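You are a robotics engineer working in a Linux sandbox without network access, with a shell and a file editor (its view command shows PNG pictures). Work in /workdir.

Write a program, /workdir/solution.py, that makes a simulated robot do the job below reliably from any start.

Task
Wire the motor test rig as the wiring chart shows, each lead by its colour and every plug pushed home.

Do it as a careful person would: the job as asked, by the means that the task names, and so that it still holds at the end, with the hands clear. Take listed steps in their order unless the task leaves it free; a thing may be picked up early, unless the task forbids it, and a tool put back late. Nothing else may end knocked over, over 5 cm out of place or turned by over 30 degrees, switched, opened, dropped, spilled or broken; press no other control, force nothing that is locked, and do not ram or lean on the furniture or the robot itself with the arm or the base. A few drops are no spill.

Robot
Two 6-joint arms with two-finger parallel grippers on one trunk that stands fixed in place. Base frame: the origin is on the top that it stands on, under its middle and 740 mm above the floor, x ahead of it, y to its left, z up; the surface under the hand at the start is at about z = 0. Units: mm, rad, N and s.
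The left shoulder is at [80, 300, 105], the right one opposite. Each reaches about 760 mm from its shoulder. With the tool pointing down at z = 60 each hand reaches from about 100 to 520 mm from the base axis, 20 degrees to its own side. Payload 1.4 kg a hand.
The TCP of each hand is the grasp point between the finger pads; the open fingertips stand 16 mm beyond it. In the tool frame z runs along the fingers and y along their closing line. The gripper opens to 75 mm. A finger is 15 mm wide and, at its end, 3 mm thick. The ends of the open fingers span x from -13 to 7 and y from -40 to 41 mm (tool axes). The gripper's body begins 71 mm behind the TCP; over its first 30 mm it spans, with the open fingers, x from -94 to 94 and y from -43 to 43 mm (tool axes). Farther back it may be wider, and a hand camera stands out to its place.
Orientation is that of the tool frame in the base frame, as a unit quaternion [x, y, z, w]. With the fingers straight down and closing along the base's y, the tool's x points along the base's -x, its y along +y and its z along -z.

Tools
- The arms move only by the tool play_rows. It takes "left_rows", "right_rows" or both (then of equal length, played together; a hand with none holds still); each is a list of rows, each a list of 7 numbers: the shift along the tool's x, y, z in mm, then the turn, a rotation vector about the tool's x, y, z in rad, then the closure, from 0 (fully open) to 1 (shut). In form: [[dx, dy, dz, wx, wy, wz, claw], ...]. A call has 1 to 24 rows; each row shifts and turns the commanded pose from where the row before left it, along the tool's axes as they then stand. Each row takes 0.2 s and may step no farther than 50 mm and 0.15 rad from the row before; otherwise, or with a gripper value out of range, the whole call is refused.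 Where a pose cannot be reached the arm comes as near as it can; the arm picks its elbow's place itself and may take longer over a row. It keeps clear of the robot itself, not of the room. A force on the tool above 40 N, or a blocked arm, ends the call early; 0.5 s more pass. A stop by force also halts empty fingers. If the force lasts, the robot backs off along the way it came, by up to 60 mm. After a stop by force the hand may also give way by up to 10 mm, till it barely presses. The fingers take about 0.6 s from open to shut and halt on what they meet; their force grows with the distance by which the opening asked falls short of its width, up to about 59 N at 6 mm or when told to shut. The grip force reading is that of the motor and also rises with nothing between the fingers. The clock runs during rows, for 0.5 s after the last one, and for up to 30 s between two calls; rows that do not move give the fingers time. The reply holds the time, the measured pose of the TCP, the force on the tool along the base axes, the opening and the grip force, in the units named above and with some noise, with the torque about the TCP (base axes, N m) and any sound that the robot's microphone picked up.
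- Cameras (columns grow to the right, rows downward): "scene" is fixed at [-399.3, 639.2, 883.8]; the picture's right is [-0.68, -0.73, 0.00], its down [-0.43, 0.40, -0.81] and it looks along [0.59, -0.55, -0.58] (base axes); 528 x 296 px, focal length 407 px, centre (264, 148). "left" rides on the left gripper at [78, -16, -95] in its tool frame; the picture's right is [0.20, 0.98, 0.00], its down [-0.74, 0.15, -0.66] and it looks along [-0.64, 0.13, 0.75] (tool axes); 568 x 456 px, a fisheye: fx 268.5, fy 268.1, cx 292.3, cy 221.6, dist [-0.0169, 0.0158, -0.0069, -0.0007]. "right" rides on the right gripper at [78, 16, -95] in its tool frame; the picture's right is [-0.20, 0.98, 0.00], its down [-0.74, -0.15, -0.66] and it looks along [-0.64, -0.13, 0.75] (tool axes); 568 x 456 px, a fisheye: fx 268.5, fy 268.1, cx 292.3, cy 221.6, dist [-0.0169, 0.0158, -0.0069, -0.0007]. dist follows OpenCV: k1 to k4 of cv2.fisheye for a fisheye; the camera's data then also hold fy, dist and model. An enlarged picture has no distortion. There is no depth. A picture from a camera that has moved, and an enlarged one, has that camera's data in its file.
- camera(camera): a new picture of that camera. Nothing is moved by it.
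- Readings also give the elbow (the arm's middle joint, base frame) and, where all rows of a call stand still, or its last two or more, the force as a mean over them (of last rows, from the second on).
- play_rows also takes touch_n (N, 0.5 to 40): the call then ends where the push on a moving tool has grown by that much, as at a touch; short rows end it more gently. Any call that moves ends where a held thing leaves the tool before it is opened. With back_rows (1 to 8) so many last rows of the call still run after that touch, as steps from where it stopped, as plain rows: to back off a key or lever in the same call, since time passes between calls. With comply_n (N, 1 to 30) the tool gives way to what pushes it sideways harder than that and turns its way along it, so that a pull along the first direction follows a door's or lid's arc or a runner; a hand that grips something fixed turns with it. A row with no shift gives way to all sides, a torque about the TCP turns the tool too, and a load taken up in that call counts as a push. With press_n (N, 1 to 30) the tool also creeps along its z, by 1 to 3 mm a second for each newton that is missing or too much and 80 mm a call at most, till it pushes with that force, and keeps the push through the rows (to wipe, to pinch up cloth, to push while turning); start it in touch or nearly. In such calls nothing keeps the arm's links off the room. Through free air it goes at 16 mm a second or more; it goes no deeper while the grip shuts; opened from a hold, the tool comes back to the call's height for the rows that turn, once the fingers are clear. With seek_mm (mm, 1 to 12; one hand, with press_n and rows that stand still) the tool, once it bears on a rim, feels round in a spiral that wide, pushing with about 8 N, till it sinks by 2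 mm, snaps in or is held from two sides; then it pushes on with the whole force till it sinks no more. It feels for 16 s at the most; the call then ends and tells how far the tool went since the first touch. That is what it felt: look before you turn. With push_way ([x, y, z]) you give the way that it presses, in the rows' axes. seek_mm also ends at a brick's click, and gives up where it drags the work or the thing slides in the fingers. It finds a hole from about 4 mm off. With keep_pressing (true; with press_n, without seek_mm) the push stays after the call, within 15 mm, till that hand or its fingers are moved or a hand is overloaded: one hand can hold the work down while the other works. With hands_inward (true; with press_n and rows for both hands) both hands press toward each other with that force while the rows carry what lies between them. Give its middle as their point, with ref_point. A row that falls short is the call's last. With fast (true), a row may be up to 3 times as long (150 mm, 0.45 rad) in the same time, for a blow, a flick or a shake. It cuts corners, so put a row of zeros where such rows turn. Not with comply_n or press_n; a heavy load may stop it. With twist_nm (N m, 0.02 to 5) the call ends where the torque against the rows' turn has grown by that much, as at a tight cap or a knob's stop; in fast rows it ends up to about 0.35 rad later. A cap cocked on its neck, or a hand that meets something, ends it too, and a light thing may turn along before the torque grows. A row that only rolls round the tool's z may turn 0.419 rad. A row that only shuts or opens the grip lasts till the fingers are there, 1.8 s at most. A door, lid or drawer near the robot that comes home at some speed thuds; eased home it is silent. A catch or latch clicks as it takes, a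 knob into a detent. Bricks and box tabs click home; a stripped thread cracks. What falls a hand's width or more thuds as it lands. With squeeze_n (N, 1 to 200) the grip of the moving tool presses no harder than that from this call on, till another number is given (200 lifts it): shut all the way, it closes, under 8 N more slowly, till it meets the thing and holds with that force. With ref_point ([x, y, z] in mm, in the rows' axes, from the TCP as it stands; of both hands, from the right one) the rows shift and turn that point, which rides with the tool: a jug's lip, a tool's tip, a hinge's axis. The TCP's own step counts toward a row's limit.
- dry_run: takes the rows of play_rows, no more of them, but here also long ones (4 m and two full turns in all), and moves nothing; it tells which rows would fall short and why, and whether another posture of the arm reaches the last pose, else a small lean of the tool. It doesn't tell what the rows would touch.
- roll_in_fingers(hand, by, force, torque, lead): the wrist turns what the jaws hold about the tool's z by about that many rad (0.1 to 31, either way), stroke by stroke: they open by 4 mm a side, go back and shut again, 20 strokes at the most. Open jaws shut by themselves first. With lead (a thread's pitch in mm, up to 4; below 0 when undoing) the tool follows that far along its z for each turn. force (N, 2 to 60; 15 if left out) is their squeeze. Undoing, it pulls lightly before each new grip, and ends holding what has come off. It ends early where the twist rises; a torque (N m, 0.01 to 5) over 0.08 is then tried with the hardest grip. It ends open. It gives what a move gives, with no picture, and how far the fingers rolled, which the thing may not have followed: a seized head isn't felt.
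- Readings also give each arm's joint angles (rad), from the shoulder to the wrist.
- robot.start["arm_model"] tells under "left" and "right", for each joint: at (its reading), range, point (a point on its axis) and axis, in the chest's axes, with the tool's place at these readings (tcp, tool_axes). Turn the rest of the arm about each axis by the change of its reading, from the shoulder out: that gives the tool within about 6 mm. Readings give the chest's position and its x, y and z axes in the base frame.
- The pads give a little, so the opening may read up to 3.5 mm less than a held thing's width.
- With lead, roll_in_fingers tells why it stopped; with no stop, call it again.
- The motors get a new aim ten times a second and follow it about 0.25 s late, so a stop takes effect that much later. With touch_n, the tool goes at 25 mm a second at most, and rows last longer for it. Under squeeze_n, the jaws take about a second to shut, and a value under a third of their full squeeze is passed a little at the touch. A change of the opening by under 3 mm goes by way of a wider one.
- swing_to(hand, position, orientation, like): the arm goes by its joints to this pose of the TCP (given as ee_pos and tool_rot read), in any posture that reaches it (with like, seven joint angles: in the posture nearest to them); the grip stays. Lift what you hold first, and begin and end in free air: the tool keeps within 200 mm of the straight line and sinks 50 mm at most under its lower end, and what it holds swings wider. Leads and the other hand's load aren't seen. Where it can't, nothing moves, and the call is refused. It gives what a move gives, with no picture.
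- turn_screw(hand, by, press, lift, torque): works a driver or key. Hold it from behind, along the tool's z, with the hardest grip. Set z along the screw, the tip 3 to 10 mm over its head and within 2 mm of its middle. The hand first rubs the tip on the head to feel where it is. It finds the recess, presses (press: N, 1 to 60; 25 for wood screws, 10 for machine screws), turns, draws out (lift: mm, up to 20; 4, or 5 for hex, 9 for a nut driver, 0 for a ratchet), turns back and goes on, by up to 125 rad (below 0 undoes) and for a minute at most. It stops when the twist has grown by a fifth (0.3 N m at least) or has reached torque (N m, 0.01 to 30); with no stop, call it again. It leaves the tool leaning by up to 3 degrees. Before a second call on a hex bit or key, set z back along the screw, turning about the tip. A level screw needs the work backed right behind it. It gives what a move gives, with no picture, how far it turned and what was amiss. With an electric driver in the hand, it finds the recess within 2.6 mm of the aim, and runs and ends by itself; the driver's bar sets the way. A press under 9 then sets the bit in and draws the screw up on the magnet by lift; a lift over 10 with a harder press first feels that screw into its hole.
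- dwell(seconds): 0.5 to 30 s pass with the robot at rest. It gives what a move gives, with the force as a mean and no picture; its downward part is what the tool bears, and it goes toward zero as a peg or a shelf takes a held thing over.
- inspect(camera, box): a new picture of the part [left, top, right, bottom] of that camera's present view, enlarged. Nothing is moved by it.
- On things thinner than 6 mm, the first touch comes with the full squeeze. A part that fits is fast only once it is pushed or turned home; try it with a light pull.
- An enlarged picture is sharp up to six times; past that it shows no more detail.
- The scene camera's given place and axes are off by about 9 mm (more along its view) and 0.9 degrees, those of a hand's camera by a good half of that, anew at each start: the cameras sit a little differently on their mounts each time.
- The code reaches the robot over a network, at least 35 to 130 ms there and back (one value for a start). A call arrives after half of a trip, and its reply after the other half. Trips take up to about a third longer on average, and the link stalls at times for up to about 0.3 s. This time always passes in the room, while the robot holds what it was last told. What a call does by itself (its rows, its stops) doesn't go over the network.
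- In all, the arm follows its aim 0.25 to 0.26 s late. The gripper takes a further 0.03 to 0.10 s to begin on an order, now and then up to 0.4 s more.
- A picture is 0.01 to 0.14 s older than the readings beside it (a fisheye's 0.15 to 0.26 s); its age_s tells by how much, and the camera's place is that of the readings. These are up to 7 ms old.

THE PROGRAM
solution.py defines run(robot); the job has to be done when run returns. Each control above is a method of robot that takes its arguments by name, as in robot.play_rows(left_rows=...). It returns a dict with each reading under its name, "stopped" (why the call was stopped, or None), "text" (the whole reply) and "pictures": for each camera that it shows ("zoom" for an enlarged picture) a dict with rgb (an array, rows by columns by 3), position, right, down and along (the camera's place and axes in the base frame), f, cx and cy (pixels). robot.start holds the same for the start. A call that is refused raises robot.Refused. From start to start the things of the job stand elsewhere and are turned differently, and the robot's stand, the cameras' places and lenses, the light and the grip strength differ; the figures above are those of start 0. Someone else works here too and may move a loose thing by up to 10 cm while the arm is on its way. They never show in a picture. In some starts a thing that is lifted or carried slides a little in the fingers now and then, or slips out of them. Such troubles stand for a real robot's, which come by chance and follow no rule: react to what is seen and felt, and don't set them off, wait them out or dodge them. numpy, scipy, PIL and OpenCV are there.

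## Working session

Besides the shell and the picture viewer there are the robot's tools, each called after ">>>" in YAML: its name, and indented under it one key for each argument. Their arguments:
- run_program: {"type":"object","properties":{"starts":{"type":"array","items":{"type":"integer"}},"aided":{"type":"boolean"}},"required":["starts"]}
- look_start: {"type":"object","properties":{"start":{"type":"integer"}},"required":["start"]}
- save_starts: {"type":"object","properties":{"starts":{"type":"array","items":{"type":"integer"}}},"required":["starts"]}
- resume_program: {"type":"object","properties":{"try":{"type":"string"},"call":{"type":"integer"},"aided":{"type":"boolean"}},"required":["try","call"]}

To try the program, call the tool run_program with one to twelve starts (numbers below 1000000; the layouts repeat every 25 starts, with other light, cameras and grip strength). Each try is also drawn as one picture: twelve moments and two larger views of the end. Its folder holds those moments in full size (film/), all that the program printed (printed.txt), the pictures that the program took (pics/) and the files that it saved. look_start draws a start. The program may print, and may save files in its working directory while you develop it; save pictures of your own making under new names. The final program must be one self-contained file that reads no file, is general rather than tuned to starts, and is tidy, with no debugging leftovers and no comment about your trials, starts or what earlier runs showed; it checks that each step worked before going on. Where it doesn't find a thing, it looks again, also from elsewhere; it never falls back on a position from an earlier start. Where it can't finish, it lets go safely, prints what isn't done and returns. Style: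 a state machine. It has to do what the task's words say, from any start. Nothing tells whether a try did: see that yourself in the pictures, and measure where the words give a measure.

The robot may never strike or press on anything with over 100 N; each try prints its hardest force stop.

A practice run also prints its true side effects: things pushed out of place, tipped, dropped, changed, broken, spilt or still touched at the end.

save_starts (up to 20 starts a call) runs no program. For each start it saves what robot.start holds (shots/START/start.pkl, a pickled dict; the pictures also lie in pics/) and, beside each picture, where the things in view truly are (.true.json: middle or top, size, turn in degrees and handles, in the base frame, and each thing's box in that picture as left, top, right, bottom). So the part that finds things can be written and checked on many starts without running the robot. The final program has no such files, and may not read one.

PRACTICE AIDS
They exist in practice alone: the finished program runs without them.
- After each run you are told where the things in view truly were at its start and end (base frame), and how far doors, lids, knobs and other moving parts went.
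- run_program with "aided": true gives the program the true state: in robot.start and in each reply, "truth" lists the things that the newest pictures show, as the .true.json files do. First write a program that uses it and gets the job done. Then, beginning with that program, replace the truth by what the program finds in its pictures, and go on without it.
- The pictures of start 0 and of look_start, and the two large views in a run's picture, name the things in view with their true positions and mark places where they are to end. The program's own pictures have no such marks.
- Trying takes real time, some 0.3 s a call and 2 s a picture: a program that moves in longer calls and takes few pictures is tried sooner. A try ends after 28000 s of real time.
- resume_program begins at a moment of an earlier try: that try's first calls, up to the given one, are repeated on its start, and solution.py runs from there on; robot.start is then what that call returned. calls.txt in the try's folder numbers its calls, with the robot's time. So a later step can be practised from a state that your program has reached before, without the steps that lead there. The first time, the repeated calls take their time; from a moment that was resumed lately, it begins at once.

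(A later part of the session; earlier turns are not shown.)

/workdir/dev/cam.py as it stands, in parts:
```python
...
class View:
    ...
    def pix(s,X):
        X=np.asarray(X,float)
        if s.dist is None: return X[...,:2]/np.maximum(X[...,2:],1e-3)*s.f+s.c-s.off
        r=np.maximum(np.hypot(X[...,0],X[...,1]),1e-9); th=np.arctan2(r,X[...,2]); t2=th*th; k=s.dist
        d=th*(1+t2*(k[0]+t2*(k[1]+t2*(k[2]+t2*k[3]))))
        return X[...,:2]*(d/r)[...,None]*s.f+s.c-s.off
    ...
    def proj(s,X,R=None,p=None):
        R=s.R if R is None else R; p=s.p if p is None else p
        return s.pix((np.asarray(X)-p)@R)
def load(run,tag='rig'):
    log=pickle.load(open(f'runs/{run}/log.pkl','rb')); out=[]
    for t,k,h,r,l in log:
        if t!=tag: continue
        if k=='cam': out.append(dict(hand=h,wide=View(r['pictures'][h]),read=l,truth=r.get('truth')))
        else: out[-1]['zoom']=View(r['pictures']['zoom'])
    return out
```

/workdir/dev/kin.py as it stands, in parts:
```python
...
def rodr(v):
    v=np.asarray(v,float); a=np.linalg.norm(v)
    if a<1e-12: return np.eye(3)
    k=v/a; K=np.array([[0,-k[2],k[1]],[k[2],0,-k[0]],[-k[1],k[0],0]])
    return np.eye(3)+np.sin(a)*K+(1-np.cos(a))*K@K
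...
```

View /workdir/tmp/b.png

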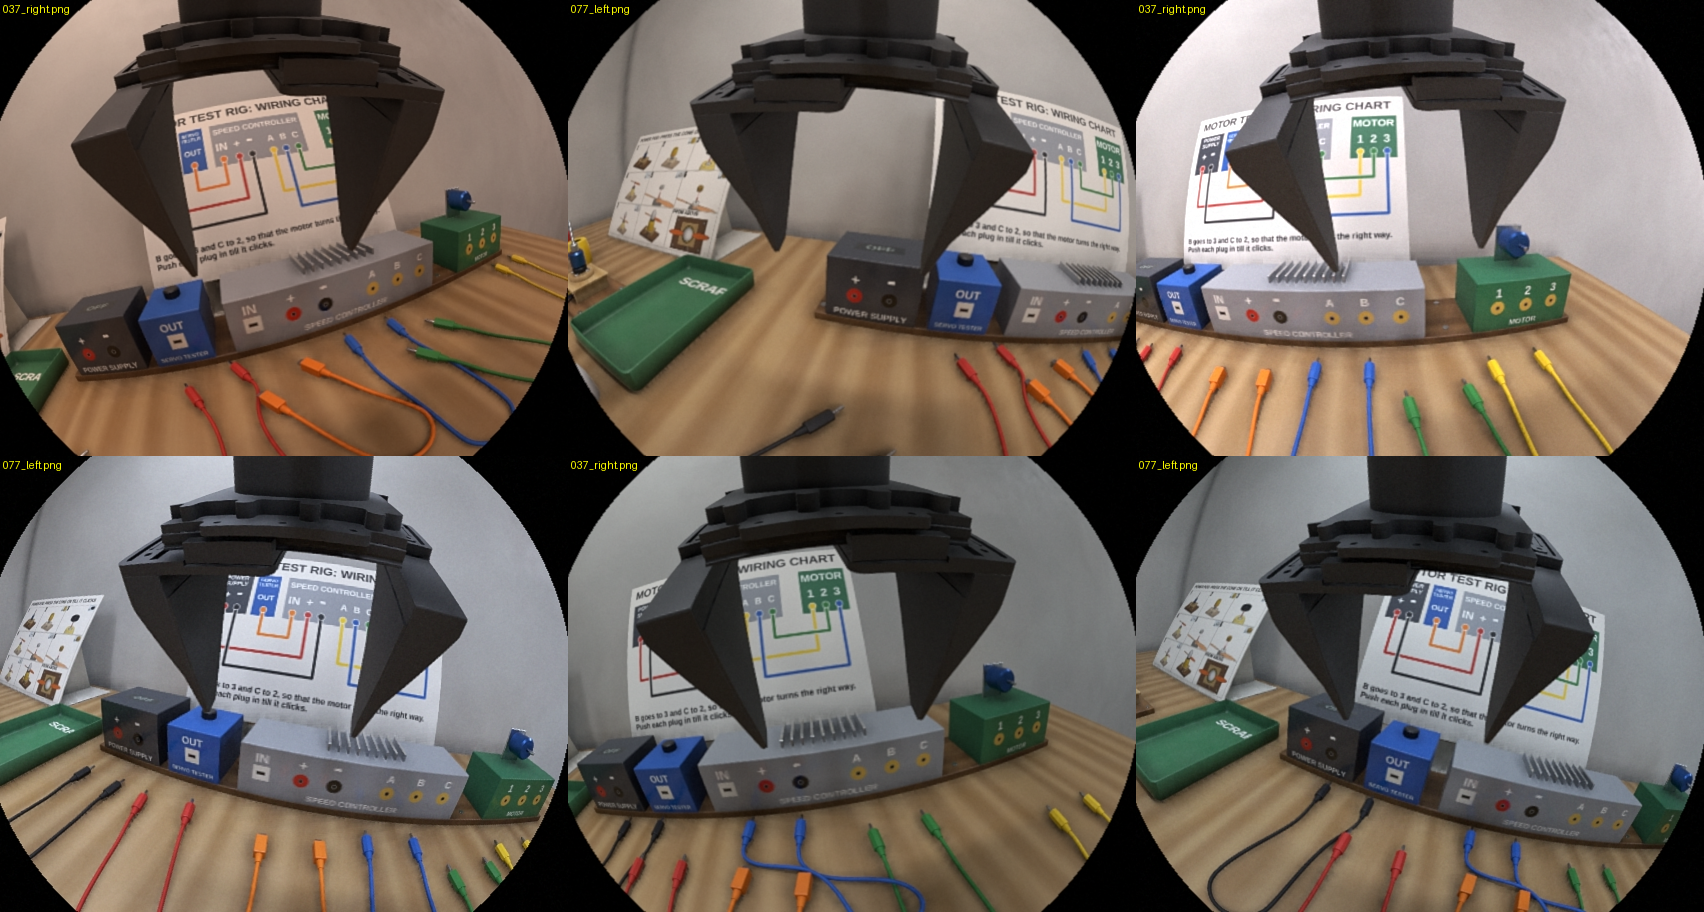

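```bash
cd /workdir; cat > tmp/mos.py <<'EOF'
import sys; sys.path.insert(0,'dev')
from cam import *
outs=[]
for run,pl in (('005_start0',(2.83056219e-03,1.14848031e-02,446.717)),('006_start9',(3.03526116e-02,5.90010425e-03,451.6236)),('006_start3',(3.97800782e-02,1.73845653e-02,432.847))):
    D=load(run); R,C,P,kinds,cnt=pickle.load(open(f'tmp/ba_{run}.pkl','rb'))
    def fmask(h,key):
        S=np.array([cv2.GaussianBlur(d[key].rgb,(0,0),1) for d in D if d['hand']==h]).astype(float)
        sat=np.percentile(S.max(3)-S.min(3),90,axis=0); mx=np.percentile(S.max(3),80,axis=0)
        m=((sat<28)&(mx<125)).astype(np.uint8)
        return 255*(1-cv2.dilate(cv2.morphologyEx(m,cv2.MORPH_OPEN,np.ones((5,5))),np.ones((13,13))))
    masks={h:fmask(h,'zoom') for h in ('left','right')}
    def mosaic(G):
        acc=np.zeros(G.shape);W=np.zeros(G.shape[:2])
        for i,d in enumerate(D):
            if i in (18,20): continue
            z=d['zoom']; u=z.proj(G,R[i],C[i]).astype(np.float32)
            im=cv2.remap(z.rgb,u[...,0],u[...,1],cv2.INTER_CUBIC); mk=cv2.remap(masks[d['hand']],u[...,0],u[...,1],cv2.INTER_NEAREST)
            w=cv2.GaussianBlur(cv2.erode(mk,np.ones((15,15))).astype(float),(0,0),4)*(200/np.linalg.norm(G-C[i],axis=-1))**6
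            acc+=im*w[...,None];W+=w
        return (acc/np.maximum(W,1e-9)[...,None]).astype(np.uint8)
    res=0.25
    ys=np.arange(400,-560,-res); zs=np.arange(95,-15,-res)
    Y,Z=np.meshgrid(ys,zs); G=np.stack([pl[0]*Y+pl[1]*Z+pl[2],Y,Z],-1)
    M=mosaic(G); g=cv2.cvtColor(M,cv2.COLOR_RGB2GRAY).astype(np.float32)
    # dark hole finder
    yy,xx=np.mgrid[-14:15,-14:15]*res; T=(np.hypot(xx,yy)>2.3).astype(np.float32)*(np.hypot(xx,yy)<3.2)+0.6*(np.hypot(xx,yy)>=3.2); T=cv2.GaussianBlur(T.astype(np.float32),(0,0),1.5)
    S=cv2.matchTemplate(g,T,cv2.TM_CCOEFF_NORMED); pts=[]
    yy,xx=np.mgrid[-14:15,-30:31]*res; T2=cv2.GaussianBlur(1-((abs(xx)<5.2)&(abs(yy)<2)).astype(np.float32),(0,0),1.5); S2=cv2.matchTemplate(g,T2,cv2.TM_CCOEFF_NORMED)[:,:]
    for Sx,n,ox in ((S,10,14),(S2,2,30)):
        Sx=Sx.copy(); Sx[:150]=0; Sx[270:]=0
        if ox==30:
            for p in pts: Sx[:,max(0,int(p[0])-100):int(p[0])+40]=0
        for k in range(n):
            _,v,_,(x,y)=cv2.minMaxLoc(Sx)
            dx=.5*(Sx[y,x-1]-Sx[y,x+1])/(Sx[y,x-1]-2*v+Sx[y,x+1]); dy=.5*(Sx[y-1,x]-Sx[y+1,x])/(Sx[y-1,x]-2*v+Sx[y+1,x])
            pts.append((x+ox+dx,y+14+dy,v)); Sx[:,max(0,x-80):x+80]=0
    pts=np.array(sorted(pts)); yz=np.c_[400-pts[:,0]*res,95-pts[:,1]*res]; Q=np.c_[pl[0]*yz[:,0]+pl[1]*yz[:,1]+pl[2],yz]
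    ey=Q[0]-Q[-1]; L=np.linalg.norm(ey); ey/=L; ex=np.array([1,-pl[0],-pl[1]]);ex/=np.linalg.norm(ex);ez=np.cross(ex,ey)
    print(run,L,pts[:,2].round(2)); print(((Q-Q[0])@-ey/L*650).round(2)); print(((Q-Q[0])@ez).round(2))
    res=0.2; Y,Z=np.meshgrid(np.arange(-50,700,res),np.arange(55,-50,-res)); sc=L/650
    M=mosaic(Q[0]-Y[...,None]*ey*sc+Z[...,None]*ez*sc); cv2.imwrite(f'tmp/mosaic_{run}.png',M[...,::-1])
EOF
python3 tmp/mos.py
```

```text
005_start0 665.0761591687003 [0.92 0.65 0.96 0.97 0.9  0.91 0.93 0.92 0.67 0.92 0.94 0.93]
[  0.    39.41 127.67 218.   265.93 371.83 412.03 451.72 519.48 569.94
 610.1  650.  ]
[ 0.    7.69  0.03 -0.03  0.07  0.13  0.08  0.04 -5.89  0.09  0.07  0.  ]
006_start9 715.9346637843217 [0.89 0.63 0.64 0.84 0.93 0.93 0.93 0.62 0.94 0.93 0.92 0.62]
[  0.   118.71 200.85 241.92 338.34 374.72 410.96 446.48 518.56 555.13
 591.35 650.  ]
[  0.    -3.13  -5.36  -6.43  -9.01 -10.01 -10.94  -5.91 -13.8  -14.75
 -15.65   0.  ]
006_start3 749.4433547447995 [0.65 0.8  0.68 0.94 0.65 0.77 0.92 0.94 0.86 0.92 0.94 0.94]
[  0.    88.01 134.94 203.69 280.53 317.79 405.27 438.24 471.77 567.94
 600.19 650.  ]
[  0.   -12.98  14.84   6.28   4.02   3.     0.53  -0.55  -1.28  -4.51
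  -5.49   0.  ]
```

```bash
cd /workdir; cat > tmp/v.py <<'EOF'
import cv2,numpy as np
M=cv2.imread('tmp/mosaic_005_start0.png'); res=.2
for y in range(-40,700,20):
    x=int((y+50)/res); cv2.line(M,(x,0),(x,12),(0,255,255));cv2.putText(M,str(y),(x+2,24),0,.45,(0,255,255))
for z in range(50,-50,-10):
    for x0 in (0,1875):
        y=int((55-z)/res); cv2.line(M,(x0,y),(x0+12,y),(0,255,255));cv2.putText(M,str(z),(x0+14,y+4),0,.45,(0,255,255))
cv2.imwrite('tmp/a.png',np.vstack([M[:,:1875],M[:,1875:]]))
M=cv2.imread('tmp/mosaic_005_start0.png')[...,::-1].astype(float)
def prof(y0,z0,y1,z1,w=1,thr=4):
    n=int(max(abs(y1-y0),abs(z1-z0))/0.05); t=np.linspace(0,1,n); y=y0+t*(y1-y0); z=z0+t*(z1-z0)
    offs=np.linspace(-w,w,9)[:,None]
    Y=y+offs*(y0==y1); Z=z+offs*(z0==z1)
    v=cv2.remap(M.astype(np.float32),((Y+50)/res).astype(np.float32),((55-Z)/res).astype(np.float32),cv2.INTER_CUBIC).mean(0)
    from scipy.ndimage import gaussian_filter1d as gf
    g=np.linalg.norm(gf(v,4,axis=0,order=1),axis=1)*20
    k=[i for i in range(1,n-1) if g[i]>g[i-1] and g[i]>=g[i+1] and g[i]>thr*4]
    print((y0,z0,y1,z1),[(round(float((y if y0!=y1 else z)[i]),2),int(g[i])) for i in k])
prof(-45,0,90,0,.5);prof(80,0,320,0,.5);prof(350,0,480,0,.5);prof(530,0,699,0,.5)
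for y in (0,40,128,218,266,306,372,452,570,650): prof(y,50,y,-49,.5)
for y in (20,105,240,340,400,590,670): prof(y,50,y,-49,2)
prof(-10,22,50,22,.5);prof(255,22,320,22,.5);prof(255,23.5,320,23.5,.3);prof(-45,-15,699,-15,3,2)
EOF
python3 tmp/v.py
```

```text
(-45, 0, 90, 0) [(-44.65, 36), (-34.1, 144), (-9.29, 39), (-3.33, 56), (-2.03, 78), (1.92, 74), (3.22, 49), (9.12, 41), (30.98, 25), (36.73, 97), (38.13, 99), (41.93, 78), (43.28, 82), (49.33, 24), (76.24, 40), (85.95, 54), (89.7, 16)]
(80, 0, 320, 0) [(85.95, 54), (90.9, 45), (117.31, 172), (122.56, 133), (132.31, 152), (137.71, 150), (164.07, 31), (164.92, 39), (175.27, 33), (190.77, 39), (207.98, 87), (213.23, 159), (222.83, 140), (228.13, 96), (256.94, 81), (262.79, 105), (263.74, 136), (268.09, 129), (269.09, 82), (274.99, 82), (297.0, 134), (302.95, 123), (303.95, 129), (308.15, 113), (309.15, 122), (315.1, 148)]
(350, 0, 480, 0) [(362.8, 46), (368.61, 38), (369.51, 139), (374.11, 135), (381.01, 42), (402.82, 52), (408.97, 43), (409.87, 182), (414.27, 170), (420.93, 53), (427.23, 29), (442.59, 46), (448.64, 40), (449.49, 177), (453.94, 169), (460.99, 46), (479.4, 54)]
(530, 0, 699, 0) [(543.75, 18), (560.76, 115), (566.81, 31), (567.71, 147), (572.21, 131), (578.06, 18), (578.96, 82), (600.77, 115), (607.02, 45), (607.82, 182), (611.22, 16), (612.37, 173), (613.17, 36), (618.03, 26), (618.98, 110), (619.88, 23), (640.88, 109), (641.98, 22), (646.73, 43), (647.78, 158), (648.94, 25), (651.09, 19), (652.34, 145), (653.29, 33), (658.09, 26), (659.14, 105), (660.19, 23), (680.24, 114)]
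(0, 50, 0, -49) [(48.2, 47), (46.05, 74), (44.95, 73), (25.29, 145), (16.48, 128), (9.38, 38), (3.23, 51), (1.93, 78), (-1.93, 69), (-3.18, 46), (-9.33, 36), (-14.18, 32), (-19.74, 45), (-20.59, 50), (-21.59, 38), (-22.64, 28), (-23.74, 24), (-24.79, 21), (-27.99, 151), (-32.79, 26), (-45.2, 28)]
(40, 50, 40, -49) [(49.3, 33), (48.45, 16), (47.3, 37), (46.15, 71), (44.4, 71), (25.24, 158), (21.29, 159), (9.23, 32), (3.28, 94), (1.83, 85), (-1.83, 81), (-3.18, 80), (-8.98, 22), (-19.74, 135), (-21.49, 133), (-23.39, 137), (-25.09, 140), (-32.84, 30), (-42.85, 20), (-44.0, 17), (-45.3, 38)]
(128, 50, 128, -49) [(49.15, 185), (48.3, 25), (47.7, 61), (40.8, 29), (39.69, 117), (37.19, 54), (36.14, 98), (16.93, 163), (15.33, 165), (10.23, 146), (1.88, 127), (-1.83, 132), (-10.08, 132), (-20.74, 136), (-22.04, 106), (-26.59, 39), (-32.79, 28), (-33.59, 25), (-45.05, 44)]
(218, 50, 218, -49) [(34.89, 68), (25.69, 97), (21.99, 53), (21.29, 47), (10.23, 107), (1.88, 177), (-1.93, 176), (-10.03, 99), (-32.09, 33), (-33.79, 43), (-43.6, 28), (-45.4, 29)]
(266, 50, 266, -49) [(49.25, 56), (44.1, 18), (36.34, 131), (34.74, 52), (25.29, 106), (16.73, 107), (9.18, 70), (3.13, 96), (2.08, 139), (-2.03, 134), (-2.98, 87), (-8.83, 78), (-32.14, 36), (-33.84, 33), (-43.55, 34), (-45.25, 43)]
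(306, 50, 306, -49) [(47.15, 43), (39.79, 38), (38.79, 41), (36.29, 71), (34.74, 68), (25.09, 142), (21.59, 132), (9.28, 138), (3.18, 132), (2.08, 130), (-1.93, 138), (-2.93, 126), (-8.83, 118), (-19.89, 26), (-27.39, 35), (-32.24, 40), (-33.84, 31), (-43.75, 34), (-44.95, 26)]
(372, 50, 372, -49) [(48.65, 21), (48.05, 23), (47.35, 195), (44.75, 17), (39.54, 18), (38.89, 172), (37.44, 50), (36.34, 98), (34.84, 23), (25.14, 130), (23.04, 35), (21.99, 35), (20.69, 26), (19.68, 123), (18.18, 122), (9.33, 38), (3.03, 39), (2.23, 170), (-1.98, 166), (-8.88, 45), (-19.84, 113), (-27.39, 119), (-32.19, 49), (-33.84, 35), (-43.8, 38), (-44.75, 35)]
(452, 50, 452, -49) [(45.55, 70), (37.79, 65), (36.34, 157), (25.14, 138), (23.69, 134), (17.08, 137), (15.58, 138), (9.23, 35), (3.18, 34), (2.08, 151), (-2.13, 160), (-8.83, 43), (-32.04, 57), (-33.64, 40), (-42.4, 23), (-43.5, 32), (-44.85, 41)]
(570, 50, 570, -49) [(44.85, 110), (37.54, 30), (36.39, 117), (25.99, 174), (25.09, 20), (14.73, 174), (9.28, 87), (3.23, 32), (2.13, 123), (-2.13, 134), (-8.03, 20), (-8.88, 95), (-31.79, 23), (-32.69, 46), (-33.74, 48), (-43.35, 63), (-45.3, 27)]
(650, 50, 650, -49) [(36.49, 38), (34.74, 60), (26.04, 196), (24.29, 210), (23.09, 18), (21.49, 223), (19.53, 220), (17.68, 17), (16.43, 228), (14.68, 217), (13.58, 22), (9.18, 111), (3.43, 33), (2.08, 147), (1.03, 16), (-2.18, 150), (-8.98, 106), (-9.93, 21), (-32.59, 30), (-33.94, 38), (-43.5, 41), (-45.2, 36)]
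(20, 50, 20, -49) [(49.3, 16), (48.25, 16), (46.1, 81), (44.55, 45), (-20.54, 25), (-23.49, 26), (-25.24, 35), (-27.24, 30), (-32.84, 30), (-45.35, 31)]
(105, 50, 105, -49) [(42.8, 103), (36.29, 50), (34.59, 64), (-20.69, 122), (-22.04, 82), (-23.14, 70), (-24.34, 75), (-25.44, 75), (-26.79, 123), (-32.74, 33), (-34.09, 25), (-44.95, 32)]
(240, 50, 240, -49) [(49.2, 50), (36.34, 144), (34.89, 44), (-32.99, 32), (-43.55, 24), (-45.1, 41)]
(340, 50, 340, -49) [(48.05, 21), (47.3, 139), (44.4, 40), (38.84, 82), (37.44, 53), (36.39, 101), (-19.94, 87), (-20.99, 42), (-24.29, 18), (-27.39, 72), (-32.19, 52), (-33.84, 31), (-42.55, 18), (-43.7, 32), (-44.75, 38)]
(400, 50, 400, -49) [(45.25, 43), (44.45, 23), (37.89, 34), (36.39, 120), (34.89, 55), (-32.14, 57), (-33.89, 39), (-42.45, 18), (-43.7, 30), (-44.9, 43)]
(590, 50, 590, -49) [(44.15, 33), (43.45, 75), (42.15, 22), (37.44, 48), (36.39, 76), (-19.84, 115), (-27.39, 71), (-31.79, 18), (-32.69, 47), (-33.74, 44), (-43.4, 48), (-45.15, 28)]
(670, 50, 670, -49) [(49.55, 20), (49.1, 18), (48.4, 17), (47.2, 24), (36.59, 36), (34.74, 62), (-31.79, 20), (-32.84, 49), (-33.99, 41), (-42.4, 23), (-43.55, 69), (-45.35, 25)]
(-10, 22, 50, 22) [(-4.5, 63), (-1.19, 82), (0.71, 74), (4.16, 60), (35.74, 135), (43.54, 124)]
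(255, 22, 320, 22) [(261.35, 46), (264.66, 70), (266.56, 62), (269.86, 44), (301.84, 105), (309.44, 115), (314.35, 25)]
(255, 23.5, 320, 23.5) [(264.61, 110), (266.61, 105), (301.84, 122), (309.39, 140), (314.25, 24)]
(-45, -15, 699, -15) [(-34.05, 96), (-4.2, 16), (12.15, 10), (55.11, 9), (74.11, 11), (75.76, 14), (90.71, 38), (119.46, 13), (164.86, 32), (188.62, 9), (190.42, 38), (216.07, 11), (219.87, 16), (315.72, 20), (328.23, 19), (331.23, 9), (418.03, 14), (427.78, 25), (477.94, 10), (479.29, 87), (540.24, 11), (541.04, 9), (544.24, 18), (679.2, 25), (686.05, 25), (686.5, 24), (687.25, 23), (691.4, 8)]
```

View /workdir/tmp/a.png

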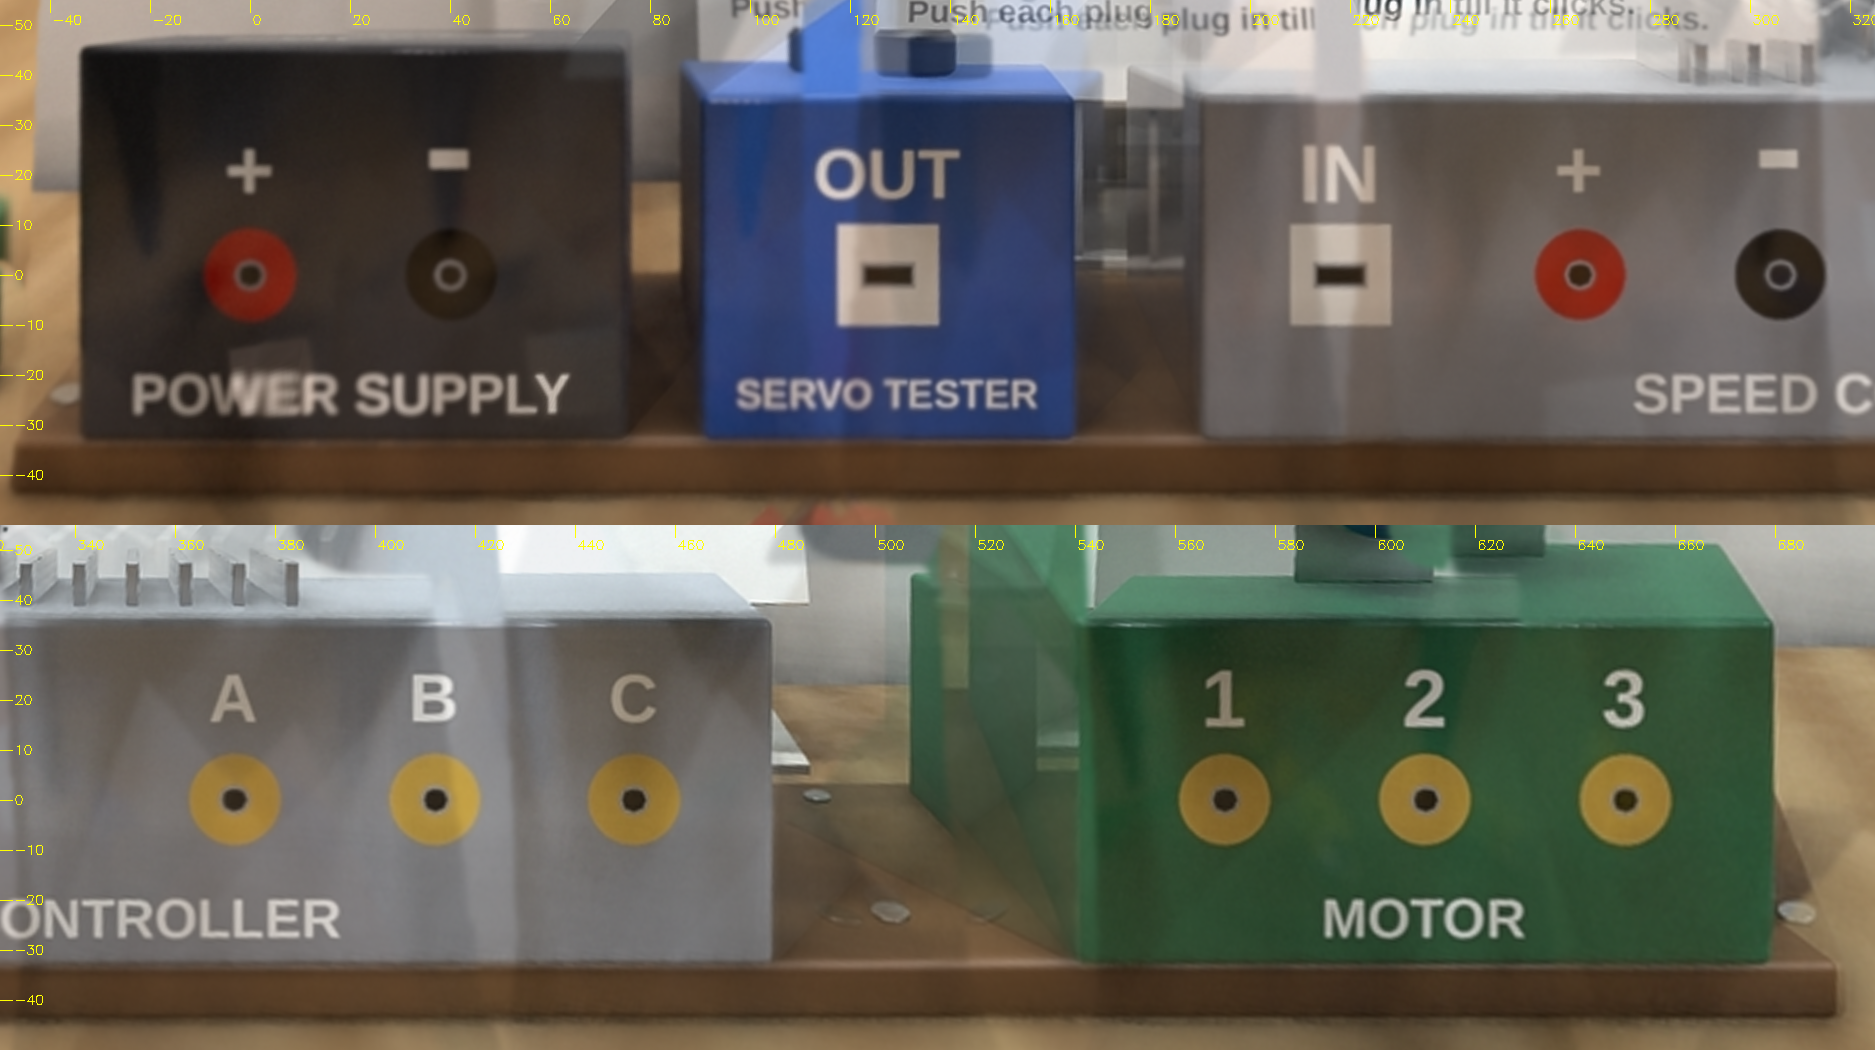

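```bash
cd /workdir; cat > dev/rigfit.py <<'EOF'
import numpy as np, cv2
from cam import *
JACK_Z=43.0
JACKS={'supply +':(0,'red','black'),'supply -':(40,'black','black'),'tester OUT':(127.5,'slot','blue'),'controller IN':(218,'slot','grey'),
 'controller +':(266,'red','grey'),'controller -':(306,'black','grey'),'controller A':(372,'gold','grey'),'controller B':(412,'gold','grey'),'controller C':(452,'gold','grey'),
 'motor 1':(570,'gold','green'),'motor 2':(610,'gold','green'),'motor 3':(650,'gold','green')}
BOXES=[(-34,76,89.5,'black'),(90.5,165,79.5,'blue'),(190,480,79.5,'grey'),(540,680,79.5,'green')]
PAINT={k:np.array(v,float) for k,v in dict(red=(150,42,28),black=(48,45,45),gold=(180,145,70),slot=(190,185,178),blue=(45,68,135),grey=(128,126,130),green=(40,90,55),hole=(40,36,30),board=(85,58,38),wood=(140,108,72)).items()}
def jack_point(n): return np.array([0,-JACKS[n][0],JACK_Z])
def rig_edges():
    E=[]
    def add(y,z,ny,nz,a,b,depth,sig=0.1,x=0): E.append((x,y,z,0,ny,nz,0,-nz,ny,*PAINT[a],*PAINT[b],depth,sig))
    def rect(y,z,hy,hz,a,b,depth,n):
        for t in (np.arange(n)+.5)/n*1.5-.75:
            for sg in (-1,1):
                add(y+t*hy,z+sg*hz,0,sg,a,b,depth)
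        for t in (np.arange(max(1,round(n*hz/hy)))+.5)/max(1,round(n*hz/hy))*1.5-.75:
            for sg in (-1,1):
                add(y+sg*hy,z+t*hz,sg,0,a,b,depth)
    for s,kind,back in JACKS.values():
        if kind=='slot':
            rect(-s,JACK_Z,10.1,10.1,'slot',back,2.5,7); rect(-s,JACK_Z,4.85,1.9,'hole','slot',1.8,4)
            continue
        for a in np.arange(28)*np.pi/14:
            c,sn=np.cos(a),np.sin(a)
            if kind!=back: add(-s+9.05*c,JACK_Z+9.05*sn,c,sn,kind,back,2.5)
        if kind=='black':
            rect(-s+.35,JACK_Z+23.2,3.85,1.85,'slot',back,1.8,4)
    for a,b,top,paint in BOXES:
        for s in np.arange(a+5,b-4,7.):
            add(-s,10.2,0,-1,paint,'board',2.5,0.5)
    for s in np.arange(-40,690,9.): add(-s,0,0,-1,'board','wood',4,0.9,x=-2.5)
    return np.array(E)
RIG_EDGES=rig_edges()
def sample(img,u):
    u=u.astype(np.float32); return cv2.remap(img,u[...,0],u[...,1],cv2.INTER_LINEAR,borderMode=cv2.BORDER_CONSTANT,borderValue=0)
def find_edges(view,X,N,T,cin,cout,depth,reach,free):
    """X,N,T in camera axes"""
    u=view.pix(X); t=view.pix(X+.2*T)-u; n=np.c_[-t[:,1],t[:,0]]/np.maximum(np.linalg.norm(t,axis=1),1e-9)[:,None]
    k=((view.pix(X+.2*N)-u)*n).sum(1)/.2; n*=np.sign(k)[:,None]; k=np.abs(k)
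    side=np.clip(depth*k*.6,1.3,4.0)
    L=np.clip(reach*k,1.5,40)
    steps=np.linspace(-1,1,int(np.clip(4*np.percentile(L,80),9,61))|1); off=L[:,None]*steps
    at=lambda o:u[:,None]+o[...,None]*n[:,None]
    a=sample(view.img,at(off-side[:,None])); b=sample(view.img,at(off+side[:,None]))
    want=np.log(cin+10)-np.log(cout+10); got=np.log(a+10)-np.log(b+10); wn=np.linalg.norm(want,axis=1)[:,None]; gn=np.linalg.norm(got,axis=2)+1e-6
    ok=((got*want[:,None]).sum(2)/wn/gn>.8)&(gn>.3*wn)&(gn<2.2*wn)
    ok&=(sample(free,at(off-side[:,None]))>250)&(sample(free,at(off+side[:,None]))>250)
    d=(cin-cout)/np.linalg.norm(cin-cout,axis=1)[:,None]
    g=((sample(view.img,at(off-.8))-sample(view.img,at(off+.8)))*d[:,None]).sum(2)
    peak=np.zeros_like(ok); peak[:,1:-1]=(g[:,1:-1]>=g[:,:-2])&(g[:,1:-1]>g[:,2:])
    sc=np.where(peak&ok,g*(1-.5*steps**2),0); i=np.clip(sc.argmax(1),1,len(steps)-2); r=np.arange(len(u))
    good=(sc.max(1)>2)&(X[:,2]>20)&(k*depth>.9)
    den=g[r,i-1]-2*g[r,i]+g[r,i+1]; sub=np.clip(.5*(g[r,i-1]-g[r,i+1])/np.minimum(den,-1e-6),-.5,.5)
    o=off[r,i]+sub*L*(steps[1]-steps[0])
    return good,u+o[:,None]*n,n,k
def prep(view):
    view.img=cv2.GaussianBlur(view.rgb.astype(np.float32),(0,0),.7)
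    h,w=view.rgb.shape[:2]; m=np.zeros((h,w),np.uint8); m[2:-2,2:-2]=255
    if view.dist is not None:
        yy,xx=np.mgrid[:h,:w]; m[np.hypot(xx-view.c[0],yy-view.c[1])>268]=0
    view.free=m
def nudge(R,p,d): return rodr(d[3:])@R,p+d[:3]
def fit_rig(views,R0,p0,cov,reaches=(6,3,1.5,1.0),E=RIG_EDGES,dbg=None):
    """camera pose in the rig frame"""
    d=np.zeros(6); Pi=np.linalg.inv(cov)
    for reach in reaches:
        R,p=nudge(R0,p0,d); M=[]
        for v in views:
            X=(E[:,:3]-p)@R; u=v.pix(X); vis=(X[:,2]>20)&(sample(v.free,u[None])[0]>250)
            if vis.sum()<3: continue
            e=E[vis]; good,uo,n,k=find_edges(v,X[vis],e[:,3:6]@R,e[:,6:9]@R,e[:,9:12],e[:,12:15],e[:,15],reach,v.free)
            if good.any(): M.append((v,e[good],uo[good],n[good],k[good]))
        if not M: return R,p,np.zeros((6,6)),0,M
        sig=np.concatenate([np.hypot(.3,e[:,16]*k) for v,e,uo,n,k in M]); kk=np.concatenate([m[4] for m in M])
        def res(d):
            R,p=nudge(R0,p0,d); return np.concatenate([((v.pix((e[:,:3]-p)@R)-uo)*n).sum(1) for v,e,uo,n,k in M])
        r=res(d); J=np.array([(res(d+s)-r)/s.sum() for s in np.diag([.05]*3+[2e-4]*3)]).T; step=np.zeros(6)
        for c in np.geomspace(reach,reach/6,8):
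            rr=r+J@step; w=1/(1+rr**2/((1.5*sig)**2+(c*kk*.5)**2))**2/sig**2/4
            H=J.T@(w[:,None]*J); step=np.linalg.solve(H+Pi,-J.T@(w*r)-Pi@d)
        d=d+step
    rr=res(d); R,p=nudge(R0,p0,d)
    if dbg is not None: dbg.update(M=M,rr=rr,sig=sig,kk=kk)
    return R,p,H,int((np.abs(rr)<2*sig).sum()),d
def landmarks(view,R,p,x0):
    ys=np.arange(p[1]+480,p[1]-480,-1.); zs=np.arange(150,-50,-1.)
    G=np.stack(np.broadcast_arrays(x0,ys[None],zs[:,None]),-1); u=view.proj(G,R,p); im=np.log(sample(view.img,u)+20)
    out={}
    for kind,back in {(k,b) for s,k,b in JACKS.values() if k!=b}:
        S=0
        for sc in (.85,1,1.18):
            yy,xx=np.mgrid[-15:16,-15:16]/sc; T=np.tile(PAINT[back],(31,31,1))
            T[(np.maximum(abs(xx),abs(yy))<10) if kind=='slot' else np.hypot(xx,yy)<9]=PAINT[kind]
            T[((abs(xx)<4.8)&(abs(yy)<1.9)) if kind=='slot' else np.hypot(xx,yy)<2.2]=PAINT['grey' if kind=='black' else 'hole']
            T=np.log(cv2.GaussianBlur(T.astype(np.float32),(0,0),1.1)+20)
            S=np.maximum(S,cv2.matchTemplate(im,T,cv2.TM_CCOEFF_NORMED))
        pk=np.argwhere((S>.6)&(S==cv2.dilate(S,np.ones((15,15))))); pk=pk[np.argsort(-S[pk[:,0],pk[:,1]])][:6]
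        v=G[pk[:,0]+15,pk[:,1]+15]-p; out[kind,back]=(v/np.linalg.norm(v,axis=1)[:,None]@R,S[pk[:,0],pk[:,1]])
    return out
def coarse(view,R,p):
    """camera pose in the rig frame, from the pose as read in the base frame"""
    L=landmarks(view,R,p,450.)
    C=[(np.array([0,-s,JACK_Z]),r,q,n) for n,(s,k,b) in enumerate(JACKS.values()) if k!=b for r,q in zip(*L[k,b])]
    if len(C)<4: return None
    P,rays,q,ids=(np.array(x) for x in zip(*C)); best=(0,None)
    W=np.diag(1/np.array([40,400,8,.07,.07,.07])**2)
    for i in range(len(C)):
        for j in range(len(C)):
            if not 30<P[i,1]-P[j,1]<270: continue
            a,b=R@rays[i],R@rays[j]; ha,hb=np.hypot(a[0],a[2]),np.hypot(b[0],b[2]); den=a[1]/ha-b[1]/hb
            if den<=0: continue
            dist=(P[i,1]-P[j,1])/den; A=a/ha*dist; B=b/hb*dist
            if abs(p[0]+A[0]-450)>70 or abs(p[2]+A[2]-JACK_Z)>50 or abs(A[2]-B[2])>.15*(P[i,1]-P[j,1])+2: continue
            p0=np.array([-A[0],P[i,1]-A[1],p[2]]); d=np.zeros(6); sel=np.array([i,j])
            def res(d):
                Rc,pc=nudge(R,p0,d); v=(P-pc)@Rc; return v/np.linalg.norm(v,axis=1)[:,None]-rays
            for tol in (.04,.025,.015,.01):
                r=res(d); J=np.array([(res(d+s)-r)[sel].ravel()/s.sum() for s in np.diag([.05]*3+[2e-4]*3)]).T/.004
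                d=d-np.linalg.solve(J.T@J+W,J.T@r[sel].ravel()/.004+W@d)
                e=np.linalg.norm(res(d),axis=1); sel=np.array([m[e[m].argmin()] for m in (np.flatnonzero((ids==n)&(e<tol)) for n in set(ids)) if len(m)],int)
                if len(sel)<2: break
            sc=q[sel].sum()-.05*d@W@d
            if len(sel)>=4 and sc>best[0]: best=(sc,nudge(R,p0,d),len(sel))
    return best if best[1] else None
EOF
cat > tmp/t1.py <<'EOF'
import sys,time; sys.path.insert(0,'dev')
from rigfit import *
out={}
for run in ('005_start0','006_start12','006_start9','006_start3'):
    D=load(run); print(run); res=[]
    for i,d in enumerate(D):
        w,z=d['wide'],d['zoom']; prep(w);prep(z); t=time.time()
        c=coarse(w,w.R,w.p)
        if c is None: print(i,'none'); continue
        R,p=c[1]; dbg={}
        R,p,H,n,dd=fit_rig([w,z],R,p,np.diag(np.array([15,15,15,.06,.06,.06])**2),dbg=dbg)
        sd=np.sqrt(np.diag(np.linalg.inv(H+1e-6*np.eye(6)))); sd[3:]*=57.3
        print(i,d['hand'][0],round(c[0],1),c[2],n,len(dbg['rr']),(w.p-p).round(1),np.degrees(Rot.from_matrix(R@w.R.T).as_rotvec()).round(2),'sd',sd.round(2),'rms',np.median(np.abs(dbg['rr'])).round(2),round(time.time()-t,1))
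        res.append((i,R,p,H,n))
    out[run]=res
pickle.dump(out,open('tmp/pnp.pkl','wb'))
EOF
python3 tmp/t1.py
```

```text
005_start0
0 r 3.4 4 238 240 [442.6 202.   -5.6] [-0.53  0.9   2.03] sd [1.21 0.79 1.75 0.1  0.52 0.19] rms 0.21 0.8
1 r 4.6 5 318 318 [442.9 243.7  -5.7] [-0.92  0.96  2.26] sd [0.57 0.4  1.15 0.05 0.41 0.11] rms 0.19 0.7
2 r 5.5 6 362 364 [443.4 245.9  -4.8] [-1.04  1.1   2.24] sd [0.67 0.54 0.93 0.07 0.28 0.1 ] rms 0.14 0.8
3 r 4.7 5 432 432 [442.6 246.   -5.4] [-1.67  0.96  2.09] sd [0.35 0.18 0.87 0.02 0.31 0.04] rms 0.18 0.8
4 r 8.0 9 632 635 [443.1 244.9  -4.3] [-2.04  0.17  2.22] sd [0.49 0.19 0.84 0.02 0.23 0.03] rms 0.16 0.9
5 r 5.4 6 441 446 [441.5 246.9  -5.4] [-2.16  1.21  2.08] sd [0.38 0.14 0.96 0.02 0.33 0.03] rms 0.17 0.7
6 r 7.2 8 499 501 [441.7 246.8  -3.9] [-2.56  0.99  2.25] sd [0.34 0.15 0.87 0.03 0.3  0.04] rms 0.18 0.9
7 r 6.1 7 714 718 [443.5 246.8  -0.5] [-2.9   0.85  2.14] sd [0.49 0.12 0.76 0.02 0.22 0.02] rms 0.17 0.7
8 r 5.3 6 465 470 [442.1 246.9  -1. ] [-2.89  0.57  2.26] sd [0.26 0.15 0.75 0.02 0.26 0.03] rms 0.18 0.8
9 r 4.7 5 400 401 [4.401e+02 2.463e+02 3.000e-01] [-2.95 -0.43  1.91] sd [0.6  0.52 1.02 0.07 0.31 0.12] rms 0.2 0.7
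10 r 10.3 11 863 864 [444.2 246.   -3.6] [-2.99  0.58  2.14] sd [0.67 0.24 1.   0.02 0.22 0.03] rms 0.15 0.8
11 r 8.3 9 714 736 [443.  244.2  -6. ] [-1.13  0.6   2.07] sd [0.78 0.45 0.98 0.05 0.22 0.06] rms 0.14 0.7
12 l 6.4 7 578 590 [440.9 251.2   8.3] [-1.23 -0.63 -1.82] sd [0.52 0.2  0.95 0.03 0.27 0.04] rms 0.25 0.6
13 l 5.6 6 541 553 [440.3 245.7   5.2] [-1.56 -0.01 -1.72] sd [0.31 0.14 0.93 0.02 0.33 0.03] rms 0.23 0.6
14 l 4.6 5 389 395 [440.3 244.9   3.9] [-1.51 -0.67 -1.79] sd [0.36 0.2  1.05 0.03 0.37 0.05] rms 0.25 0.6
15 l 4.6 5 379 405 [444.6 244.3   5. ] [-1.92 -1.37 -1.64] sd [0.53 0.44 0.91 0.06 0.27 0.09] rms 0.22 0.7
16 none
17 none
18 l 5.2 6 376 399 [436.3 244.4   4.6] [-0.63 -2.28 -1.65] sd [1.29 0.42 1.01 0.1  0.34 0.14] rms 0.35 0.5
19 l 9.1 10 674 701 [444.4 249.7   2. ] [-1.43 -0.54 -2.01] sd [0.7  0.39 1.06 0.04 0.23 0.05] rms 0.28 0.6
20 l 5.2 6 403 461 [436.3 245.7   1.8] [-0.36 -2.35 -1.8 ] sd [1.74 0.87 1.36 0.14 0.32 0.16] rms 0.35 0.5
006_start12
0 r 5.1 6 383 383 [443.1 142.6   6.5] [ 2.41 -1.62 -4.1 ] sd [0.57 0.5  1.42 0.05 0.4  0.11] rms 0.18 0.6
1 r 3.6 4 392 392 [443.  141.2   5. ] [ 2.61 -1.28 -4.01] sd [0.33 0.2  1.01 0.02 0.35 0.04] rms 0.12 0.5
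2 r 3.7 4 359 360 [441.6 142.    6.9] [ 2.34 -2.41 -4.37] sd [0.62 0.37 0.94 0.06 0.29 0.08] rms 0.17 0.6
3 r 6.0 7 465 467 [442.9 139.4   4. ] [ 2.69 -0.79 -4.1 ] sd [0.34 0.14 0.93 0.02 0.33 0.03] rms 0.14 0.7
4 r 9.2 10 723 733 [447.5 136.4   6. ] [ 2.55 -0.29 -4.07] sd [0.47 0.19 0.89 0.02 0.25 0.03] rms 0.19 0.8
5 r 7.1 8 518 522 [443.4 138.8   5.9] [ 2.76 -0.82 -4.2 ] sd [0.3  0.13 0.91 0.02 0.31 0.03] rms 0.15 0.8
6 r 7.2 9 475 477 [444.8 137.4   8.5] [ 2.74 -0.98 -4.05] sd [0.31 0.15 1.04 0.02 0.35 0.04] rms 0.18 0.8
7 r 7.7 9 764 768 [443.  137.9   8.2] [ 2.97 -1.65 -3.89] sd [0.48 0.11 0.77 0.02 0.23 0.02] rms 0.23 0.8
8 r 5.5 7 381 391 [444.8 137.5  11. ] [ 2.63 -1.05 -4.15] sd [0.52 0.19 1.26 0.03 0.44 0.07] rms 0.19 0.8
9 r 4.6 5 348 350 [449.4 135.9  12.2] [ 2.23 -0.14 -4.18] sd [0.6  0.4  1.2  0.05 0.36 0.09] rms 0.17 0.6
10 r 10.0 11 824 826 [445.8 134.8   5.4] [ 3.5  -0.78 -3.37] sd [0.67 0.28 1.06 0.03 0.23 0.04] rms 0.2 0.8
11 r 9.2 10 839 851 [445.7 139.9   5.4] [ 2.45 -0.89 -4.13] sd [0.69 0.31 0.95 0.03 0.21 0.04] rms 0.17 0.8
12 l 5.5 7 557 562 [440.4 128.9   5.6] [4.7  4.58 4.75] sd [0.48 0.22 0.9  0.03 0.25 0.04] rms 0.22 0.7
13 l 3.5 4 333 334 [439.9 132.1   7.4] [4.12 4.39 4.53] sd [0.36 0.21 1.17 0.03 0.41 0.05] rms 0.21 0.8
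14 none
15 none
16 none
17 none
18 none
19 l 5.3 6 404 407 [438.3 130.    8.5] [2.9  4.68 4.14] sd [1.07 0.75 1.39 0.08 0.32 0.12] rms 0.21 0.8
20 none
006_start9
0 none
1 none
2 r 3.4 4 282 283 [453.9 350.3   1.1] [-3.5  2.8  5. ] sd [0.89 0.74 1.29 0.1  0.38 0.14] rms 0.18 0.7
3 r 4.2 5 343 348 [451.6 354.7   2.7] [-4.47  1.59  4.41] sd [0.45 0.32 1.24 0.04 0.41 0.08] rms 0.15 0.8
4 r 8.0 9 706 711 [446.9 357.1   3.5] [-4.94  0.07  4.49] sd [0.44 0.22 0.82 0.02 0.23 0.04] rms 0.15 0.8
5 r 5.4 6 458 459 [450.4 356.6   4.7] [-5.01  0.61  4.44] sd [0.31 0.19 1.05 0.02 0.34 0.04] rms 0.14 0.7
6 r 4.4 5 459 460 [450.2 356.6   5.3] [-5.23  0.41  4.74] sd [0.36 0.14 1.16 0.02 0.39 0.03] rms 0.14 0.8
7 r 8.1 9 711 711 [452.3 354.7   9.1] [-5.38  0.2   4.86] sd [0.55 0.17 0.87 0.03 0.25 0.03] rms 0.18 1.0
8 r 6.9 8 523 529 [450.  356.6   7.6] [-5.36 -0.08  4.8 ] sd [0.32 0.15 1.   0.02 0.34 0.04] rms 0.15 0.9
9 r 6.2 7 571 581 [443.6 358.5   7.1] [-5.39 -1.32  4.39] sd [0.4  0.16 0.77 0.02 0.24 0.03] rms 0.22 0.8
10 r 9.2 10 785 787 [448.6 357.4   7.6] [-5.87 -0.26  4.09] sd [0.67 0.34 1.1  0.03 0.23 0.04] rms 0.15 0.8
11 r 8.7 10 620 623 [446.4 355.6  -0.9] [-3.9   2.14  4.38] sd [1.2  0.66 1.24 0.08 0.27 0.11] rms 0.2 0.7
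12 l 9.4 10 752 753 [449.6 346.2   2.2] [ 0.1  -0.88  1.73] sd [0.47 0.18 0.9  0.02 0.24 0.03] rms 0.16 0.9
13 l 5.3 6 496 499 [448.9 346.3   1.7] [ 0.02 -0.96  1.61] sd [0.35 0.15 1.05 0.02 0.35 0.03] rms 0.14 0.7
14 l 6.3 7 566 570 [4.486e+02 3.462e+02 4.000e-01] [ 0.11 -0.7   1.67] sd [0.31 0.15 0.93 0.02 0.31 0.03] rms 0.14 0.8
15 l 6.4 7 535 548 [449.1 347.3   2.3] [ 0.02 -1.62  1.36] sd [0.57 0.25 0.92 0.04 0.27 0.05] rms 0.17 0.8
16 l 4.6 5 383 386 [448.3 346.2  -1. ] [ 0.17 -0.4   1.82] sd [0.34 0.2  1.01 0.02 0.34 0.04] rms 0.13 0.7
17 l 3.7 4 327 328 [448.5 346.1  -1.3] [ 0.23 -0.13  1.85] sd [0.44 0.24 1.23 0.04 0.41 0.06] rms 0.16 0.7
18 l 6.6 8 507 509 [448.6 344.9  -1.2] [0.58 0.15 1.78] sd [0.72 0.33 0.9  0.05 0.26 0.07] rms 0.19 0.8
19 l 10.1 11 819 822 [450.3 346.8   2.7] [-0.48 -1.42  1.41] sd [0.64 0.27 1.02 0.03 0.21 0.03] rms 0.15 0.9
20 l 7.1 8 627 646 [448.3 344.1  -1.2] [0.34 0.08 1.99] sd [0.9  0.48 1.07 0.05 0.23 0.07] rms 0.22 0.8
006_start3
0 r 3.6 4 241 246 [437.5 206.4   0.5] [1.97 0.71 0.7 ] sd [1.26 0.76 1.79 0.09 0.54 0.19] rms 0.21 0.7
1 r 4.6 5 296 296 [438.7 248.2  -0.5] [1.51 0.89 0.77] sd [0.57 0.4  1.2  0.06 0.43 0.11] rms 0.23 0.7
2 r 5.4 6 348 348 [440.9 250.8   0.7] [1.16 0.5  0.71] sd [0.68 0.53 1.   0.07 0.31 0.1 ] rms 0.16 0.8
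3 r 4.6 5 405 407 [438.9 250.4  -0.6] [0.73 1.03 0.65] sd [0.34 0.17 0.93 0.02 0.33 0.04] rms 0.19 0.8
4 r 8.0 9 632 640 [438.5 248.5   1.3] [0.26 0.81 0.66] sd [0.47 0.18 0.82 0.02 0.24 0.03] rms 0.18 0.8
5 r 5.3 6 423 427 [437.6 252.   -0.9] [0.21 1.56 0.56] sd [0.37 0.14 0.93 0.02 0.34 0.03] rms 0.2 0.8
6 r 7.4 8 455 458 [ 4.375e+02  2.518e+02 -1.000e-01] [-0.21  1.53  0.68] sd [0.33 0.14 0.86 0.03 0.31 0.04] rms 0.19 0.8
7 r 6.3 7 677 689 [439.6 253.1   3. ] [-0.56  0.57  0.59] sd [0.51 0.12 0.75 0.02 0.22 0.03] rms 0.21 0.8
8 r 6.1 7 441 449 [436.1 252.3   2.3] [-0.68  1.38  0.51] sd [0.29 0.15 0.81 0.02 0.29 0.04] rms 0.22 0.8
9 r 4.7 5 397 398 [434.4 249.4   4.6] [-0.85  0.78  0.36] sd [0.56 0.49 0.96 0.07 0.3  0.11] rms 0.19 0.7
10 r 10.2 11 834 840 [439.2 250.5   0.9] [-0.43  0.9   0.95] sd [0.68 0.25 0.99 0.03 0.22 0.03] rms 0.19 0.7
11 r 8.3 9 684 718 [437.8 247.3  -0. ] [1.24 0.89 0.65] sd [0.78 0.45 0.98 0.05 0.22 0.06] rms 0.19 0.6
12 l 8.1 9 688 692 [460.6 257.9  -4.9] [-3.97 -0.79  4.83] sd [0.52 0.19 0.94 0.02 0.25 0.03] rms 0.19 0.8
13 l 6.0 7 560 568 [456.1 258.8  -7.5] [-4.02 -1.27  4.9 ] sd [0.36 0.16 0.94 0.02 0.31 0.04] rms 0.17 0.8
14 l 5.4 6 417 423 [455.6 257.3  -7.4] [-3.8  -2.04  4.92] sd [0.38 0.18 1.06 0.02 0.34 0.04] rms 0.16 0.7
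15 l 4.5 5 420 420 [453.8 259.7  -7.5] [-3.97 -3.24  4.72] sd [0.57 0.42 0.91 0.05 0.26 0.08] rms 0.18 0.7
16 none
17 none
18 l 4.3 5 387 390 [457.1 250.   -6.5] [-1.67 -2.68  5.13] sd [1.27 0.46 1.25 0.09 0.35 0.13] rms 0.22 0.7
19 l 8.1 9 709 711 [460.7 261.3  -7.3] [-5.12 -1.85  4.21] sd [0.69 0.42 1.06 0.04 0.22 0.05] rms 0.17 0.8
20 l 4.4 5 474 485 [455.3 250.4  -8. ] [-2.09 -2.48  4.93] sd [1.48 0.66 1.27 0.09 0.29 0.12] rms 0.21 0.8
```

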